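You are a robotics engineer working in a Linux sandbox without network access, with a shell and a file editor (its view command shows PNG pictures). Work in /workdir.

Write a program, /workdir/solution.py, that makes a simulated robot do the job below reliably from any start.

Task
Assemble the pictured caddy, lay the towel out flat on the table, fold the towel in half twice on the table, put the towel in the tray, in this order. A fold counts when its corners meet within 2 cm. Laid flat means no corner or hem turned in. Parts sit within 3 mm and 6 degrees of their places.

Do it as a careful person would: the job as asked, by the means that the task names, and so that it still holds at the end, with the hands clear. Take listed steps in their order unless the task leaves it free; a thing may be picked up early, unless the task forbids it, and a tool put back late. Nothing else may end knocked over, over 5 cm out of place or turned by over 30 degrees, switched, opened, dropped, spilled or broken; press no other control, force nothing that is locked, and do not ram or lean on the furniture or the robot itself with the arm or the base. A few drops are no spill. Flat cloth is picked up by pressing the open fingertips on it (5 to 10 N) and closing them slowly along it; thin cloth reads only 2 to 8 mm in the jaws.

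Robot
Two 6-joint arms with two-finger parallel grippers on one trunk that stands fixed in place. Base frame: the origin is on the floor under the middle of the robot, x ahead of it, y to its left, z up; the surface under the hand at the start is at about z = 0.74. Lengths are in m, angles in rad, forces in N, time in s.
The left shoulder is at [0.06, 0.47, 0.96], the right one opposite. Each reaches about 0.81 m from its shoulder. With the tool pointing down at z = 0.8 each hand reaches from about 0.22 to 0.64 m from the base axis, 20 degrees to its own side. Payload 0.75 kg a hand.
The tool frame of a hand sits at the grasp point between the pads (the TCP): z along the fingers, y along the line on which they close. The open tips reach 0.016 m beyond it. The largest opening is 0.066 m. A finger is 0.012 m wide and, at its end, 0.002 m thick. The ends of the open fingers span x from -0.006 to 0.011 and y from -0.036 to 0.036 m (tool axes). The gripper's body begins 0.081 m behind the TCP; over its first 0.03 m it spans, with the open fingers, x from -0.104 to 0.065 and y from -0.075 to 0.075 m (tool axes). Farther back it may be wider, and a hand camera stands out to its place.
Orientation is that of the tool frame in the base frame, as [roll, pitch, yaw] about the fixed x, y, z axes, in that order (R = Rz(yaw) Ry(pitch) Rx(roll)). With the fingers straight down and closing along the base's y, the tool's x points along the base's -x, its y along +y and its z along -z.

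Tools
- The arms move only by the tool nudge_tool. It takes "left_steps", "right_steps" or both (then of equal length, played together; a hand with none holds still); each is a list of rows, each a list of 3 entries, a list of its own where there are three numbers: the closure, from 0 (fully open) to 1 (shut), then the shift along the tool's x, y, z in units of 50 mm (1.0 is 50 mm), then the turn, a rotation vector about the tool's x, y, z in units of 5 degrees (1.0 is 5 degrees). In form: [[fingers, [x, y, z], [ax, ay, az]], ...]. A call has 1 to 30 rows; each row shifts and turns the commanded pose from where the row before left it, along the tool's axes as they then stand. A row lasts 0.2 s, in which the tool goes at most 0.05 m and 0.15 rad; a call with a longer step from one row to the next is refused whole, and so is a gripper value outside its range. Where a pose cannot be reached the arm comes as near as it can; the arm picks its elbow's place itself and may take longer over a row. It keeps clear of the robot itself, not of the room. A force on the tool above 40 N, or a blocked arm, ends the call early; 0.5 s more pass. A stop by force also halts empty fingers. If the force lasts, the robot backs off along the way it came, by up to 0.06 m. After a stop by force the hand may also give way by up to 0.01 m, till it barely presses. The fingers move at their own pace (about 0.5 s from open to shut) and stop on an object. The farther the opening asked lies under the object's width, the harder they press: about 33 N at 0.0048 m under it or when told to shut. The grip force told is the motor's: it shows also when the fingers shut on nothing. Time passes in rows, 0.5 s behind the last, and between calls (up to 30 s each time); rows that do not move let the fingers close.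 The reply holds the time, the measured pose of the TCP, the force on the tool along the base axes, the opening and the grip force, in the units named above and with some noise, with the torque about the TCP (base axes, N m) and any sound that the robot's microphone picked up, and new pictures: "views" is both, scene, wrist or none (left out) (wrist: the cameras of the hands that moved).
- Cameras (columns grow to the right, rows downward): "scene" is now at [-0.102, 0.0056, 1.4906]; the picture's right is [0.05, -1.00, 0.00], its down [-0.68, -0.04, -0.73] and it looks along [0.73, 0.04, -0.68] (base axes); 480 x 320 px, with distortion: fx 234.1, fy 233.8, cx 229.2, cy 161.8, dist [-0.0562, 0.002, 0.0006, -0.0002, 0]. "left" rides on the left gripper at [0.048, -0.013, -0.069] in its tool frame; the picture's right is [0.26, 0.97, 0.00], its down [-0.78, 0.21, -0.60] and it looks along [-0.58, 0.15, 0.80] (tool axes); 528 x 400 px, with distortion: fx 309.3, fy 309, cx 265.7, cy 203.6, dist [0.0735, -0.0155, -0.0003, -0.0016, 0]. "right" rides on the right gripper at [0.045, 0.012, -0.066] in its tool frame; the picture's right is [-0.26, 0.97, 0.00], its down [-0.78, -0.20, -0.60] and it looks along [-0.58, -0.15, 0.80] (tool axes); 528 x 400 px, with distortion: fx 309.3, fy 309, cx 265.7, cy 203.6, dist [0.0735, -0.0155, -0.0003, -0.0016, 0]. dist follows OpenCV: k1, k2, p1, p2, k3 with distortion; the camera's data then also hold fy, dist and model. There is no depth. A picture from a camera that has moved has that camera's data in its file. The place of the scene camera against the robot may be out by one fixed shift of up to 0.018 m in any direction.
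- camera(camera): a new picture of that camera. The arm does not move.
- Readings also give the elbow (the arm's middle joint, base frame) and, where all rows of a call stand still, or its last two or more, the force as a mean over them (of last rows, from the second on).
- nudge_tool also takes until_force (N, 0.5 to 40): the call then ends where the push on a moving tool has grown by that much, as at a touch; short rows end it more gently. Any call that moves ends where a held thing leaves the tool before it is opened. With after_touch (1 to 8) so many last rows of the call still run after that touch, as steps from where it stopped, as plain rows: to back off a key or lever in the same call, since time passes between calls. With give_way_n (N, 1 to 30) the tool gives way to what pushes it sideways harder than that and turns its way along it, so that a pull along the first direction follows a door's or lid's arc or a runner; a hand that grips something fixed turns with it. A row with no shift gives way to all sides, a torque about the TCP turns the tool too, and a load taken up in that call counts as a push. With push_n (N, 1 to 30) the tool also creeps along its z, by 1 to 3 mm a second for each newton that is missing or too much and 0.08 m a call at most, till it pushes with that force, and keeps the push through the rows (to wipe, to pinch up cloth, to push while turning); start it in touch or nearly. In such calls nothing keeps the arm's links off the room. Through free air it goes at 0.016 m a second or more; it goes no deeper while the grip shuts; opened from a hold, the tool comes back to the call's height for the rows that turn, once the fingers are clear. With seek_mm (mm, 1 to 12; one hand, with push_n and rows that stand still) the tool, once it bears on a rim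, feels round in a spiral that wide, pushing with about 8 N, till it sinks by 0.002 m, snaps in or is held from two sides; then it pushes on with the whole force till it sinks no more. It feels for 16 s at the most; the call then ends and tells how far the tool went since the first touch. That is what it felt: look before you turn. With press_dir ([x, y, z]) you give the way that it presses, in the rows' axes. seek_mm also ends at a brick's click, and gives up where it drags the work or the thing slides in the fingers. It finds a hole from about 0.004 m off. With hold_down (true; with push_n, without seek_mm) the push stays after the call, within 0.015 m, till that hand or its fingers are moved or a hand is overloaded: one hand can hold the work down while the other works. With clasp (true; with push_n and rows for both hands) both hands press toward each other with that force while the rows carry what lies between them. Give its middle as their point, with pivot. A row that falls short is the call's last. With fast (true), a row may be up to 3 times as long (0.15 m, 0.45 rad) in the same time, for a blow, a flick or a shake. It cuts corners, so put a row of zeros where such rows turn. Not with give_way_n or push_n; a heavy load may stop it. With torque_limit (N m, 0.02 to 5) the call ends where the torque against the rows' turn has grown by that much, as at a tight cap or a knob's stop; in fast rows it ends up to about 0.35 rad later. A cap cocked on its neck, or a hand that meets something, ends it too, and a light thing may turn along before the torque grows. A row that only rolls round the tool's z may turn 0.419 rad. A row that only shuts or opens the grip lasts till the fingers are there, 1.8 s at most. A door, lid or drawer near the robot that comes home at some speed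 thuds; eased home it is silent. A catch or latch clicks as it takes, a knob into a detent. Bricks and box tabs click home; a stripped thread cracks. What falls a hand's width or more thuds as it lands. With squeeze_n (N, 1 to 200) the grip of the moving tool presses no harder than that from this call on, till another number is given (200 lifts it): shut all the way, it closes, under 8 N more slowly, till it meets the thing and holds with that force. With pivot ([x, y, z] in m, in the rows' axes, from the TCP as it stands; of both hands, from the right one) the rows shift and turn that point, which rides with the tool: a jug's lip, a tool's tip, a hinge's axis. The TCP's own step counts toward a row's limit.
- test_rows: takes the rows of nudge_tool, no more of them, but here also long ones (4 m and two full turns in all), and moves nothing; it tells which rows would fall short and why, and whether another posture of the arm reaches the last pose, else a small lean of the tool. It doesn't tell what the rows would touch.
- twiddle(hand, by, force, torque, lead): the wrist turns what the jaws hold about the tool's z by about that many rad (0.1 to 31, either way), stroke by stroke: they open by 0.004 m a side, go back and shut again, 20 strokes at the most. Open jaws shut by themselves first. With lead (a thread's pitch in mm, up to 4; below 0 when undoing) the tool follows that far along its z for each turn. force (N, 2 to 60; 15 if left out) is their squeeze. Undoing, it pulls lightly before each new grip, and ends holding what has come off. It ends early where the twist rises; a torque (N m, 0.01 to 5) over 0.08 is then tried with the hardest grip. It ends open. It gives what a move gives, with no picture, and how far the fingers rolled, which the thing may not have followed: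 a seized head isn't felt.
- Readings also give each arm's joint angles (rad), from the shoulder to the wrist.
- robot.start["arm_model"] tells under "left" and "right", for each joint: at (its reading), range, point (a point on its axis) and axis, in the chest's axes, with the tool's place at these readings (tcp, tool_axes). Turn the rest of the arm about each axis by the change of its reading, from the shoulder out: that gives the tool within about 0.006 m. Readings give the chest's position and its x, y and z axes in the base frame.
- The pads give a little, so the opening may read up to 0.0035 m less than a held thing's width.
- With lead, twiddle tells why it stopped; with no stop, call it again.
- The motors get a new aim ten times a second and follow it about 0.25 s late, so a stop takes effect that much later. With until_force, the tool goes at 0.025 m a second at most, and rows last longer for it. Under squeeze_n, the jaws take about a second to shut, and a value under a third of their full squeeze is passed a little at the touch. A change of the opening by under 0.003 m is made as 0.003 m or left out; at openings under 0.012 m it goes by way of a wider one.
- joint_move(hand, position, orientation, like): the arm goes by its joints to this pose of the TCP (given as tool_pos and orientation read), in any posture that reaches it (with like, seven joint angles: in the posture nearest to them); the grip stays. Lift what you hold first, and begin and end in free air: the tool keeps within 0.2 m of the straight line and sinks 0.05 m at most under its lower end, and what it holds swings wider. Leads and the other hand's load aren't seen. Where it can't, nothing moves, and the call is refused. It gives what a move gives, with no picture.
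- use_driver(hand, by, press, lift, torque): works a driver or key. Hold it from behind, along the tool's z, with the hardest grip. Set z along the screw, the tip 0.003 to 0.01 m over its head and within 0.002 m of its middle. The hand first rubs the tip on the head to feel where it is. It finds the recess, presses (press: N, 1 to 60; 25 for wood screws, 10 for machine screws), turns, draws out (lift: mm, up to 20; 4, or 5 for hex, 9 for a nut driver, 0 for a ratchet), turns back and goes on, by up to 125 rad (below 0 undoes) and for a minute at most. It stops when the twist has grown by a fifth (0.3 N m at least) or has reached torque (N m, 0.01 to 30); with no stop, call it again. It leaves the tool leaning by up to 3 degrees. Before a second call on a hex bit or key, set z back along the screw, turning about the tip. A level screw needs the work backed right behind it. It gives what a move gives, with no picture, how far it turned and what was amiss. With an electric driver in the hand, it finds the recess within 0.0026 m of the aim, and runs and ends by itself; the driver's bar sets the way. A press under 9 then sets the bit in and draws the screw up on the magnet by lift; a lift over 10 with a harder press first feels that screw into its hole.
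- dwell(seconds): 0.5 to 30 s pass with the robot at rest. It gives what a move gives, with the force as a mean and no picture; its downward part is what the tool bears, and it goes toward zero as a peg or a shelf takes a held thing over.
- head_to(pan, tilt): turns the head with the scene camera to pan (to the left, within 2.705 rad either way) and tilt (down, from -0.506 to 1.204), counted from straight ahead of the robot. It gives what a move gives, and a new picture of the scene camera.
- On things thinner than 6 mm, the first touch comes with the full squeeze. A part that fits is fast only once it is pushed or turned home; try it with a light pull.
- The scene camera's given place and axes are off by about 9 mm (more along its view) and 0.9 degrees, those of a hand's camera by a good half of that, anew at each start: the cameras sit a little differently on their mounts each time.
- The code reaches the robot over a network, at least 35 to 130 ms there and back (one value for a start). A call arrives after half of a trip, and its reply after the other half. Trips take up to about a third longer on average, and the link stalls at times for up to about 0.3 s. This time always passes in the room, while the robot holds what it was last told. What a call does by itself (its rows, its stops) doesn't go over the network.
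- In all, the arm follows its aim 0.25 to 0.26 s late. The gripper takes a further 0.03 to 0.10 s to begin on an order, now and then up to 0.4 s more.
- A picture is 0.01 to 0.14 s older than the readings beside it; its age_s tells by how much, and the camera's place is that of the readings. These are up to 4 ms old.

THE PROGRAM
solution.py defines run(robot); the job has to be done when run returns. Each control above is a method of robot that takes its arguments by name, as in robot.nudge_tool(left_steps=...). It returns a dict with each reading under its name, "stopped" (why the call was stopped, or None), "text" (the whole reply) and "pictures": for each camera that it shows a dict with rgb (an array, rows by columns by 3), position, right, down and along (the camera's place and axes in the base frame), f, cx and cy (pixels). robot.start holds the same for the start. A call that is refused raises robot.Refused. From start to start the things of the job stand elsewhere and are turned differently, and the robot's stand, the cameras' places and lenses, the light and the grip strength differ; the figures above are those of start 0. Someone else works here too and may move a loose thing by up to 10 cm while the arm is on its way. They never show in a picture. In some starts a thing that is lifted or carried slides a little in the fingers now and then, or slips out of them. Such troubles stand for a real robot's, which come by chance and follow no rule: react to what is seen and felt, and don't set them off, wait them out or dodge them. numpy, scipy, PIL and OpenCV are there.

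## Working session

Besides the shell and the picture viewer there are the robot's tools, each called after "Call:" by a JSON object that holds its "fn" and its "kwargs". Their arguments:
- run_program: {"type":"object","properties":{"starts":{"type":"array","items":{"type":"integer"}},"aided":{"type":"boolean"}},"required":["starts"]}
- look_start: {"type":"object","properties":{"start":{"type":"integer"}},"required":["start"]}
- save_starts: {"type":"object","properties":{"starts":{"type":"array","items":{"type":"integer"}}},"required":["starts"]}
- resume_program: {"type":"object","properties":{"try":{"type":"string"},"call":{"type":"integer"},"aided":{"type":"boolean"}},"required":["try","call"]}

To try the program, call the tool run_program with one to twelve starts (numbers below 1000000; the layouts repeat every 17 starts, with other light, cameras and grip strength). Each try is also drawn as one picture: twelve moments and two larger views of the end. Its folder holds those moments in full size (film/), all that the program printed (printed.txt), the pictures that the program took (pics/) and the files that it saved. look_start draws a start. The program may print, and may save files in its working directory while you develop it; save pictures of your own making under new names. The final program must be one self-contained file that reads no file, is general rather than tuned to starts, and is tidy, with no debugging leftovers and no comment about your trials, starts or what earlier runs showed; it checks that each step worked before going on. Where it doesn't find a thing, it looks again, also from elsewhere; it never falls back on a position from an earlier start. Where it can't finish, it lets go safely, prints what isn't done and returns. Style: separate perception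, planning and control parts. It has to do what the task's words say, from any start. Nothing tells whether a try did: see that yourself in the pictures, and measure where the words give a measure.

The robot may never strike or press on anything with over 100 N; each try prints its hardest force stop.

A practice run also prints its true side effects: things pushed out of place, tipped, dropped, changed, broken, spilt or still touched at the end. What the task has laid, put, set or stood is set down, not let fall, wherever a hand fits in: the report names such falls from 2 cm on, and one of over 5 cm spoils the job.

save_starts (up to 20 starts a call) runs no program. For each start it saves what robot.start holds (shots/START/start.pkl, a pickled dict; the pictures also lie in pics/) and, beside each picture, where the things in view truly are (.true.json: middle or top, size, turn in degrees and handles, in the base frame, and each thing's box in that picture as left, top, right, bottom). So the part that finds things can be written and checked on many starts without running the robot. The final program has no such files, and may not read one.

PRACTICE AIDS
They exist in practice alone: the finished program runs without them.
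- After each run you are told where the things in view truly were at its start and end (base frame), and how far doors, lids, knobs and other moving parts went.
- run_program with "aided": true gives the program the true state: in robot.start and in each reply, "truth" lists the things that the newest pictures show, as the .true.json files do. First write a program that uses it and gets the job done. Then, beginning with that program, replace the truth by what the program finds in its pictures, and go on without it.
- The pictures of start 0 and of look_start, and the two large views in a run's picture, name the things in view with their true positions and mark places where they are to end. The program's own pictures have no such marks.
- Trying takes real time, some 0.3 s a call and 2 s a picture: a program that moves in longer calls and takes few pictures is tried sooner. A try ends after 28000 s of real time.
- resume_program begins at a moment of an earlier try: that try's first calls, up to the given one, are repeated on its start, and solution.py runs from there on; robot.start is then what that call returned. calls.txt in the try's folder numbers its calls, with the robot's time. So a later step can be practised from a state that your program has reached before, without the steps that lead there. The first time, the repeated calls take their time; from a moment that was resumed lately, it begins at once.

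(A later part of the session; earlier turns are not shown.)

```bash
cd /workdir; wc -l src/* dev/*.py dev/exp/*.py | tail -80; cat src/24_cloth*
```

```text
     8 dev/t48.py
     9 dev/t5.py
     7 dev/t50.py
    15 dev/t51.py
    17 dev/t52.py
    11 dev/t53.py
    11 dev/t54.py
     9 dev/t55.py
    17 dev/t56.py
    14 dev/t57.py
     8 dev/t58.py
    16 dev/t59.py
    25 dev/t6.py
    15 dev/t60.py
     9 dev/t61.py
    14 dev/t62.py
    15 dev/t63.py
    25 dev/t64.py
    16 dev/t65.py
     8 dev/t66.py
    11 dev/t67.py
    13 dev/t68.py
     5 dev/t7.py
     8 dev/t70.py
    12 dev/t71.py
    14 dev/t71b.py
    11 dev/t72.py
    20 dev/t73.py
    20 dev/t74.py
    15 dev/t75.py
    35 dev/t76.py
    13 dev/t77.py
     9 dev/t78.py
    11 dev/t79.py
     8 dev/t8.py
    17 dev/t80.py
    17 dev/t81.py
     8 dev/t82.py
    22 dev/t83.py
     3 dev/t84.py
     6 dev/t85.py
    10 dev/t86.py
    12 dev/t87.py
    16 dev/t88.py
    17 dev/t89.py
    16 dev/t9.py
    23 dev/t90.py
     7 dev/t91.py
     8 dev/t92.py
    13 dev/t93.py
    15 dev/t94.py
    31 dev/tw.py
    61 dev/wrap.py
   110 dev/x.py
    21 dev/exp/c1.py
     6 dev/exp/c2.py
     3 dev/exp/cal0.py
    16 dev/exp/cal1.py
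    37 dev/exp/e1.py
    19 dev/exp/e2.py
    17 dev/exp/p1.py
    13 dev/exp/p2.py
    19 dev/exp/p3.py
    24 dev/exp/t1.py
    24 dev/exp/t2.py
    24 dev/exp/t3.py
    19 dev/exp/t4.py
    26 dev/exp/t5.py
    32 dev/exp/t6.py
     8 dev/exp/w1.py
    30 dev/exp/w2.py
    23 dev/exp/w3.py
     8 dev/exp/w4.py
    32 dev/exp/w5.py
    26 dev/exp/w5a.py
    10 dev/exp/w6.py
    17 dev/exp/w7.py
    18 dev/exp/w8.py
    24 dev/exp/w9.py
  8359 total
# ======================================================================================
# Perception: the towel
# ======================================================================================

CLOTH = TABLE + 0.002  # height of flat cloth
TOWEL_LENGTH, TOWEL_WIDTH = 0.468, 0.33


def redness(view):
    """Above 0 on the towel's red checks, however the light is tinted."""
    return view.tones[..., 0] - view.tones[..., 1] * WHITE[0] / WHITE[1] - 0.14


def clothness(view, chart, bare):
    """0 on the wood, 1 on the towel, whose red and white checks are both bluer than the wood.
    Both levels are taken from where the view shows the bare cells of a chart."""
    blue = view.tones[..., 1] / WHITE[1]
    levels, count = chart.merge([view], [blue], CLOTH)
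    seen, checks = bare & (count > 0), shrunk(chart.merge([view], [redness(view)], CLOTH)[0] > 0, 1)
    cloth = levels[seen & ~checks & grown(checks & seen, round(0.008 / chart.cell))]
    cloth = max(np.median(cloth), 0.65) if len(cloth) else 1.0
    wood = levels[seen & (levels < cloth - 0.4)]
    wood = np.median(wood) if len(wood) else cloth - 0.8
    return np.clip((blue - wood) / (cloth - wood), 0, 1)


def fit_line(points):
    """A point on the best line through the points, its direction and their scatter round it."""
    middle = points.mean(0)
    _, spread, axes = np.linalg.svd(points - middle, full_matrices=False)
    return middle, axes[0] * np.sign(axes[0] @ (points[-1] - points[0])), spread[1] / np.sqrt(len(points))


def crossing(first, second):
    """Where two lines, each a point and a direction, meet."""
    steps = np.linalg.lstsq(np.column_stack([first[1], -second[1]]), second[0] - first[0], rcond=None)[0]
    return first[0] + steps[0] * first[1]


class Tip:
    """A point of the towel's outline, with the heading from it into the cloth and the directions
    of its two flanks."""

    def __init__(self, contour, index, reach):
        sides = [contour[(index + way * np.arange(reach // 6, reach)) % len(contour)] for way in (1, -1)]
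        lines = [fit_line(side) for side in sides]
        self.place = contour[index]
        self.bluntness = length(crossing(*lines) - self.place)
        if self.bluntness < 0.006:
            self.place = crossing(*lines)
        self.inward = bearing(lines[0][1] + lines[1][1])
        self.angle = float(np.arccos(np.clip(lines[0][1] @ lines[1][1], -1, 1)))
        self.roughness = max(line[2] for line in lines)
        self.flanks = [line[1] for line in lines]


class Outline:
    """The towel's outline on a chart of the table, as far as the views show it."""

    STEP = 0.001  # distance between the points of the contour

    def __init__(self, views, chart, table):
        """`table` tells which places lie on the table, and at which of them it is bare."""
        top, bare = table.covers(chart.xy), table.bare(chart.xy)
        for eye in map(View.eye, views):
            bare &= ~table.in_tray(chart.xy + (eye[:2] - chart.xy) * TRAY_SIZE[2] / (eye[2] - TABLE), -0.004)
        share, count = chart.merge(views, [clothness(view, chart, bare) for view in views], CLOTH, least=True)
        self.red = chart.merge(views, [redness(view) for view in views], CLOTH)[0]
        self.chart, self.known = chart, (count > 0) & bare
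        checks = shrunk(self.red > 0, 1) & top
        red = grown(checks, round(0.054 / chart.cell))
        beyond_sheen = grown(shrunk(share > 0.78, round(0.002 / chart.cell)), round(0.006 / chart.cell))
        cloth = np.where(self.known, red, shrunk(red, round(0.05 / chart.cell))) & top & beyond_sheen & (share > 0.5)
        cloth |= grown(checks, 1) & grown(cloth, round(0.012 / chart.cell)) & top
        found, labels = cv2.connectedComponents(np.uint8(cloth))
        red_areas = np.bincount(labels[self.red > 0], minlength=found + 1)[1:] * chart.cell**2
        if red_areas.max() < 0.0001:
            raise Failure("the towel is not in view")
        self.mask = labels == 1 + red_areas.argmax()
        border = max(cv2.findContours(np.uint8(self.mask), cv2.RETR_EXTERNAL, cv2.CHAIN_APPROX_NONE)[0], key=len)
        border = gaussian_filter1d(np.float32(chart.places(border[:, 0])), 1.0, axis=0, mode="wrap")
        self.area = cv2.contourArea(border)
        closed = np.vstack([border, border[:1]])
        run = np.r_[0, np.cumsum(np.linalg.norm(np.diff(closed, axis=0), axis=1))]
        self.contour = np.stack([np.interp(np.arange(0, run[-1], self.STEP), run, c) for c in closed.T], -1)
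        self.sure = lookup(shrunk(np.pad(self.known, 1), 2)[1:-1, 1:-1], chart.cells(self.contour))

    def tip_at(self, index, reach=0.035):
        return Tip(self.contour, index, round(reach / self.STEP))

    def tips(self, reach=0.035, widest=2.2):
        """The points at which the outline turns outward through less than the angle `widest`."""
        count, steps = len(self.contour), round(reach / self.STEP)
        ahead, behind = (unit(np.roll(self.contour, way * steps * 2 // 3, 0) - self.contour) for way in (-1, 1))
        angles = np.arccos(np.clip((ahead * behind).sum(1), -1, 1))
        convex = lookup(self.mask, self.chart.cells(self.contour + unit(ahead + behind) * reach / 4))
        angles[~convex] = np.pi
        sharpest = angles == minimum_filter1d(angles, steps, mode="wrap")
        sure = minimum_filter1d(self.sure, steps, mode="wrap")
        return [self.tip_at(i, reach) for i in range(count) if sharpest[i] and sure[i] and angles[i] < widest]

    def tip_toward(self, outward, near=None, within=0.06):
        """The point of the outline that lies farthest along a heading, of those near a place."""
        usable = np.ones(len(self.contour), bool)
        if near is not None:
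            usable = self.sure & (np.linalg.norm(self.contour - near[:2], axis=1) < within)
        if not usable.any():
            raise Failure("the towel is not where it was seen")
        return self.tip_at(np.where(usable, self.contour @ heading(outward)[:2], -np.inf).argmax(), 0.04)

    def border(self, inner, inward):
        """Where the line through a place with the heading `inward` comes onto the cloth."""
        places = inner[:2] + np.arange(0.02, -0.07, -self.STEP / 2)[:, None] * heading(inward)[:2]
        covered = np.flatnonzero(lookup(self.mask, self.chart.cells(places)))
        return places[covered[-1]] if len(covered) else inner[:2]

    def edge_points(self, middle, outward, half_length, within=0.035):
        """Points of the edge that faces `outward` and passes near `middle`, over `half_length` to either side."""
        ahead, across = heading(outward)[:2], heading(outward + np.pi / 2)[:2]
        offsets = self.contour - middle[:2]
        close, points = np.abs(offsets @ ahead) < within, []
        for station in np.arange(-half_length, half_length, 0.003):
            column = np.flatnonzero(close & (np.abs(offsets @ across - station) < 0.0015))
            if len(column) and self.sure[index := column[(offsets[column] @ ahead).argmax()]]:
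                points.append(self.contour[index])
        return points

    def corner(self, near, outward, sideways):
        """Where the two edges that face these headings would meet if the corner lay quite flat."""
        first, second = heading(outward)[:2], heading(sideways)[:2]
        tip = self.tip_toward(bearing(first + second), near).place
        with contextlib.suppress(Failure):
            corner = crossing(fit_edge(self.edge_points(tip - 0.05 * second, outward, 0.03)),
                              fit_edge(self.edge_points(tip - 0.045 * first, sideways, 0.025)))
            if length(corner - tip) < 0.025:
                return corner
        return tip

    def stripes(self, region, angle):
        """How clearly the checks in a region run along and across a heading."""
        inner = np.float32(shrunk(self.mask, 3))
        red = self.red - cv2.GaussianBlur(self.red * inner, (0, 0), 10) / (cv2.GaussianBlur(inner, (0, 0), 10) + 1e-3)
        region, energy = np.float32(region) * inner, 0.0
        for way in (angle, angle + np.pi / 2):
            kernel, step = np.zeros((35, 35), np.float32), np.round(17 * heading(way)[1::-1]).astype(int)
            cv2.line(kernel, 17 - step, 17 + step, 1)
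            along, share = (cv2.filter2D(image, -1, kernel / kernel.sum()) for image in (red * region, region))
            energy += (along[share > 0.9]**2).sum() / ((share > 0.9).sum() + 1)
        return energy


def fit_edge(points):
    """The line through most of the points."""
    if len(points := np.array(points)) < 8:
        raise Failure("an edge of the towel is hidden")
    line = fit_line(points)
    for _ in range(3):
        distances = np.abs((points - line[0]) @ [line[1][1], -line[1][0]])
        line = fit_line(points[distances <= max(np.percentile(distances, 70), 0.002)])
    return line


def far_corners(outlines, guesses, yaw):
    """The left and right end of the edge that faces a heading, from outlines that show parts of it.
    One of the ends may be hidden."""
    ahead, width = heading(yaw)[:2], length(guesses[0] - guesses[1])

    def edge(*where):
        return fit_edge([place for outline in outlines for place in outline.edge_points(*where, 0.05)])

    leftward, spots = unit(guesses[0] - guesses[1]), []
    for side, guess in zip((1, -1), guesses):
        with contextlib.suppress(Failure):
            spots.append(edge(guess - side * 0.045 * leftward, yaw, 0.035))
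    if not spots:
        raise Failure("the towel's far side is hidden")
    leftward = unit(spots[0][0] - spots[1][0]) if len(spots) == 2 else unit(leftward + spots[0][1] * np.sign(spots[0][1] @ leftward))
    far_side, middles = (spots[0][0], leftward), []
    for side, guess in zip((1, -1), guesses):
        with contextlib.suppress(Failure):
            beside = edge(crossing(far_side, (guess, ahead)) - 0.04 * ahead, yaw + side * np.pi / 2, 0.028)[0]
            middles.append(far_side[0] + ((beside - far_side[0]) @ leftward - side * width / 2) * leftward)
    if not middles:
        raise Failure("the towel's far corners are hidden")
    return np.mean(middles, 0) + np.outer([1, -1], leftward) * width / 2


def left_out(view, table):
    """Whether a hand's picture shows cloth on the table just behind the finger that is nearer to the robot."""
    tool = view.tool()
    tips, outward, across = fingertips(tool), -np.sign(tool[0, 1]) * unit(tool[:2, 1]), unit(tool[:2, 0])
    places = [[point(tips[:2] + out * outward + side * across, CLOTH + 0.002) for out in np.arange(0.006, 0.0125, 0.002)]
              for side in np.arange(-0.004, 0.005, 0.002)]
    chart, pixels = Chart(tips - 0.12, tips + 0.12, 0.002), view.project(np.array(places))
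    cloth = sample(np.float32(clothness(view, chart, table.bare(chart.xy))), pixels) > 0.5
    return (cloth & lookup(view.clear, pixels)).mean() > 0.35


class Sheet:
    """The towel seen as a quadrangle. Its corners are in the order near left, near right, far
    right, far left; `axis` is the heading of its longer sides, and `flaw` the farthest that the
    outline lies from the quadrangle's sides."""

    def __init__(self, outline):
        contour = outline.contour
        box = cv2.boxPoints(cv2.minAreaRect(np.float32(contour))).astype(float)
        box = np.array(sorted(box, key=lambda corner: (bearing(corner - box.mean(0)) - np.pi / 2) % (2 * np.pi)))
        sides = unit(np.roll(box, -1, 0) - box)
        self.tips = [outline.tip_toward(bearing(outward)) for outward in np.roll(sides, 1, 0) - sides]
        self.corners = np.array([outline.corner(tip.place, bearing(before), bearing(-after))
                                 for tip, before, after in zip(self.tips, np.roll(sides, 1, 0), sides)])
        self.sides = np.linalg.norm(np.roll(self.corners, -1, 0) - self.corners, axis=1)
        self.yaw = bearing(self.corners[[0, 3]].mean(0) - self.corners[[1, 2]].mean(0)) - np.pi / 2
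        self.axis = self.yaw + np.pi / 2 * (self.sides[::2].sum() > self.sides[1::2].sum())
        polygon = np.float32(self.corners * 1000)
        self.flaw = max(abs(cv2.pointPolygonTest(polygon, tuple(p * 1000), True)) for p in contour[::4]) / 1000
        self.outline = outline

    def measures(self, across, ahead, tolerance=0.028):
        """Whether it is a rectangle of about this size."""
        return np.abs(self.sides - [across, ahead] * 2).max() < tolerance and self.flaw < tolerance

    @property
    def flat(self):
        """Whether it is the whole towel, with no corner or hem turned in."""
        return (self.measures(TOWEL_LENGTH, TOWEL_WIDTH, 0.019) and (self.sides > [TOWEL_LENGTH - 0.013, TOWEL_WIDTH - 0.013] * 2).all()
                and all(abs(tip.angle - np.pi / 2) < 0.45 and tip.bluntness < 0.0115 for tip in self.tips))


class Hem:
    """The near side of a towel that is spread out somehow: its left and right corner, and how far
    it strays from a straight line between them."""

    def __init__(self, outline, yaw):
        self.tips = [outline.tip_toward(yaw + side * 2.4) for side in (1, -1)]
        self.corners = np.array([tip.place for tip in self.tips])
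        self.length = length(self.corners[0] - self.corners[1])
        across = unit(self.corners[0] - self.corners[1])
        stations, depths = ((outline.contour - self.corners[1]) @ way for way in (across, [across[1], -across[0]]))
        samples = np.arange(0.015, max(self.length - 0.01, 0.06), 0.01)
        edge = [depths.min(where=np.abs(stations - station) < 0.005, initial=0.5) for station in samples]
        self.waviness = float(np.ptp(edge - np.polyval(np.polyfit(samples, edge, 2), samples)))

    @property
    def neat(self):
        return (abs(self.length - TOWEL_LENGTH) < 0.03 and self.waviness < 0.015
                and all(abs(tip.angle - np.pi / 2) < 0.55 for tip in self.tips))


def uppermost_peak(outline, left, right):
    """Whether of two peaks of a towel that lies doubled along its diagonal the left one belongs
    to the upper layer: where the layers overlap, the checks then run along its hem."""
    way = np.sign(np.cos(left.inward))
    hems = left.inward - way * left.angle / 2, right.inward + way * right.angle / 2
    notch = crossing((left.place, heading(hems[0])[:2]), (right.place, heading(hems[1])[:2]))
    offsets = outline.chart.xy - notch
    overlap = ((offsets @ heading(hems[0] + way * np.pi / 2)[:2] > 0) & (offsets @ heading(hems[1] - way * np.pi / 2)[:2] > 0)
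               & (np.linalg.norm(offsets, axis=2) < 0.16))
    return outline.stripes(overlap, hems[0]) > outline.stripes(overlap, hems[1])
```

```bash
cd /workdir; cat src/42_cloth* src/60_run*
```

```text
# ======================================================================================
# Control: handling cloth
# ======================================================================================

PINCH_FORCE = 7.0
WIPE = 0.025            # how far the fingers wipe over an edge that they let go of
FRICTION_READING = 4.5  # what the joints' friction adds to the reading of a downward push

# How a pinch at an edge is made: the opening, how far the outer finger stands on the cloth, the tilt that
# lowers that finger, the way that the hand goes as it shuts, the least that the jaws then read, how much
# cloth they get, and how far from the left and the right end of a side the hands take it.
Bite = collections.namedtuple("Bite", "opening outer tilt sweep thinnest flap insets")
SMALL_BITE = Bite(0.03, -0.006, 0.08, 0.0, 0.001, 0.016, (0.03, 0.03))
WIDE_BITE = Bite(0.038, -0.006, 0.06, 0.0, 0.001, 0.022, (0.03, 0.03))
PLEAT = Bite(0.04, 0.012, 0.0, 0.0, 0.001, 0.03, (0.035, 0.035))
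TWO_EDGES = Bite(0.032, -0.006, 0.1, 0.02, 0.0019, 0.024, (0.015, 0.028))
FOUR_EDGES = Bite(0.04, -0.006, 0.15, 0.024, 0.0034, 0.03, (0.017, 0.028))


def press_down(rig, poses, opening, force=PINCH_FORCE):
    """Sets the fingers of some arms down at their poses, till each bears on the table with a force."""
    motions = []
    for arm, tool in poses.items():
        motion = arm.plan().line(shifted(tool, 0.025 * UP), opening=opening).line(shifted(tool, 0.002 * UP), 0.04)
        motions.append(motion.wait(1, press=force + 3).wait(1))
    for _ in range(4):
        rig.play(*motions)
        readings = {motion.arm: motion.arm.read("mean force") for motion in motions}
        missing = {arm: force + FRICTION_READING - push[2] for arm, push in readings.items() if length(push) < 20}
        motions = [arm.plan().wait(1, press=arm.press + 0.7 * lack).wait(1) for arm, lack in missing.items() if lack > 1.5]
        if not motions:
            return


def sweeping(arm, tool, opening, press):
    """A motion that shuts the fingers of a tilted hand so that the higher one stays where it presses
    on the cloth, while the lower one sweeps over the table and turns the edge up against it."""
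    side, tilt = np.sign(tool[2, 1]), abs(tool[2, 1])
    arm.opening = width = arm.width
    start, motion = arm.tool, arm.plan().wait(1, press=press)
    pivot, axis = apply(start, [0, side * width / 2, FINGER_TIP]), unit(np.cross(side * tool[:3, 1], UP))
    for gap in np.linspace(width, 0, int(width / 0.004) + 2)[1:]:
        more = tilt * opening * (1 / max(gap, opening / SCOOP) - 1 / max(width, opening / SCOOP))
        rotation = turn(more * axis) @ start[:3, :3]
        motion.line(pose(rotation, pivot - rotation @ [0, side * gap / 2, FINGER_TIP]), rows=1, opening=gap)
    return motion


def pinch(rig, poses, bite):
    """Presses the open fingers of some arms down astride an edge of the cloth, shuts them slowly
    and eases off. Cloth that slides on the fingers meanwhile ends a call, which is then taken up again."""
    opening, sweep = bite.opening, bite.sweep
    press_down(rig, poses, opening)
    presses = {arm: arm.press for arm in poses}
    for _ in range(4 if sweep else 0):
        with contextlib.suppress(Stopped):
            if sweeps := [sweeping(arm, tool, opening, presses[arm]) for arm, tool in poses.items() if arm.width > 0.012]:
                rig.play(*sweeps)
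            break
    rig.grip(list(poses), 0.0, 1 if sweep else 4)
    lifted = {arm: shifted(arm.tool, 0.012 * UP) for arm in poses}
    for _ in range(2):
        with contextlib.suppress(Stopped):
            return rig.play(*[arm.plan().wait(1, press=0).line(tool, 0.06) for arm, tool in lifted.items()])


def carry(rig, routes, speed=0.15, rotations=None, rows=None, **options):
    """Takes the fingertips of some arms through their routes' places, in step. `rotations` lists
    for an arm the tool's rotation at each place, and `rows` the length of each leg. Fails if cloth
    is lost on the way."""
    motions, holding = [arm.plan() for arm in routes], [arm for arm in routes if arm.holds]
    for leg, places in enumerate(zip(*routes.values())):
        wanted = [rotations[arm][leg] if rotations else pointing_down(upright_yaw(arm.tool)) for arm in routes]
        seconds = max(max(length(place - fingertips(motion.tool)) / speed, motion.turn_to(place, rotation) / 0.7)
                      for motion, place, rotation in zip(motions, places, wanted))
        for motion, place, rotation in zip(motions, places, wanted):
            motion.carry(place, rows[leg] if rows else int(seconds / ROW_TIME) + 1, rotation)
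    views = rig.play(*motions, **options)
    if not all(arm.holds for arm in holding):
        raise Failure("the towel slipped out of the fingers")
    return views


def release(rig, arms, opening=0.03):
    """Opens the fingers and draws them up."""
    rig.grip(arms, opening, 1)
    shift_hands(rig, arms, 0.06 * UP)


def shift_hands(rig, arms, shift, speed=0.15):
    carry(rig, {arm: [arm.tips + shift] for arm in arms}, speed, {arm: [arm.tool[:3, :3]] for arm in arms})


def wiping(arm, way):
    """A motion that wipes by some way just above what the fingers stand on, and leaves it."""
    end, rotation = arm.tips + way + 0.002 * UP, arm.tool[:3, :3]
    return arm.plan().carry(end, 3, rotation).wait(2).carry(end + 0.05 * UP, 2, rotation)


def smooth_out(rig, arms, outward):
    """Lets go of an edge so that the fingers lay down what has stood up between them."""
    rig.grip(arms, 0.012 + max(arm.width for arm in arms), 1)
    motions = [next((wiping(arm, way * outward) for way in (WIPE, 0.018, 0.01) if feasible(wiping, arm, way * outward)),
                    arm.plan().carry(arm.tips + 0.05 * UP, 2, arm.tool[:3, :3])) for arm in arms]
    with contextlib.suppress(Stopped):
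        rig.play(*motions)
    rig.grip(arms, OPENING, 1)


def drag(rig, paths, rotations):
    """Slides cloth over what it lies on, with the shut fingers of some arms pressed on it.
    The paths list a place for each row."""
    starts = {arm: arm.model.tool(arm.plan().reach(path[0], rotations[arm])) for arm, path in paths.items()}
    rig.play(*[arm.plan().goto(shifted(tool, 0.05 * UP), opening=0.0) for arm, tool in starts.items()])
    press_down(rig, starts, 0.0, 4.0)
    motions = []
    for arm, path in paths.items():
        motion, sunk = arm.plan(), arm.tips[2] - path[0][2]
        for place in path[1:]:
            joints = reaching(arm.model, place + sunk * UP, rotations[arm], motion.steps[-1][0])
            motion.add([motion.steps[-1][0] if joints is None else joints])
        motions.append(motion.wait(1, press=0))
    with contextlib.suppress(Stopped):
        rig.play(*motions)
    release(rig, list(paths), 0.0)
    rig.grip(list(paths), OPENING, 1)
# ======================================================================================
# The whole job
# ======================================================================================

def put_towel_away(place):
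    """Lays the towel flat, folds it and puts it in the tray; starts over if it comes undone."""
    spreading, folding = Spreading(place), Folding(place)
    for attempt in range(ATTEMPTS):
        outline = spreading.lay_flat(anew=attempt > 0)
        try:
            return folding.stow(folding.fold_twice(outline))
        except Failure as failure:
            report(failure)
            folding.let_go()
    raise Failure("the towel could not be folded and put in the tray")


def run(robot):
    place = Workplace(Rig(robot))
    try:
        place.calibrate()
        Assembly(place).assemble()
        put_towel_away(place)
    except Failure as failure:
        print("not done:", failure)
    else:
        print("done")
```

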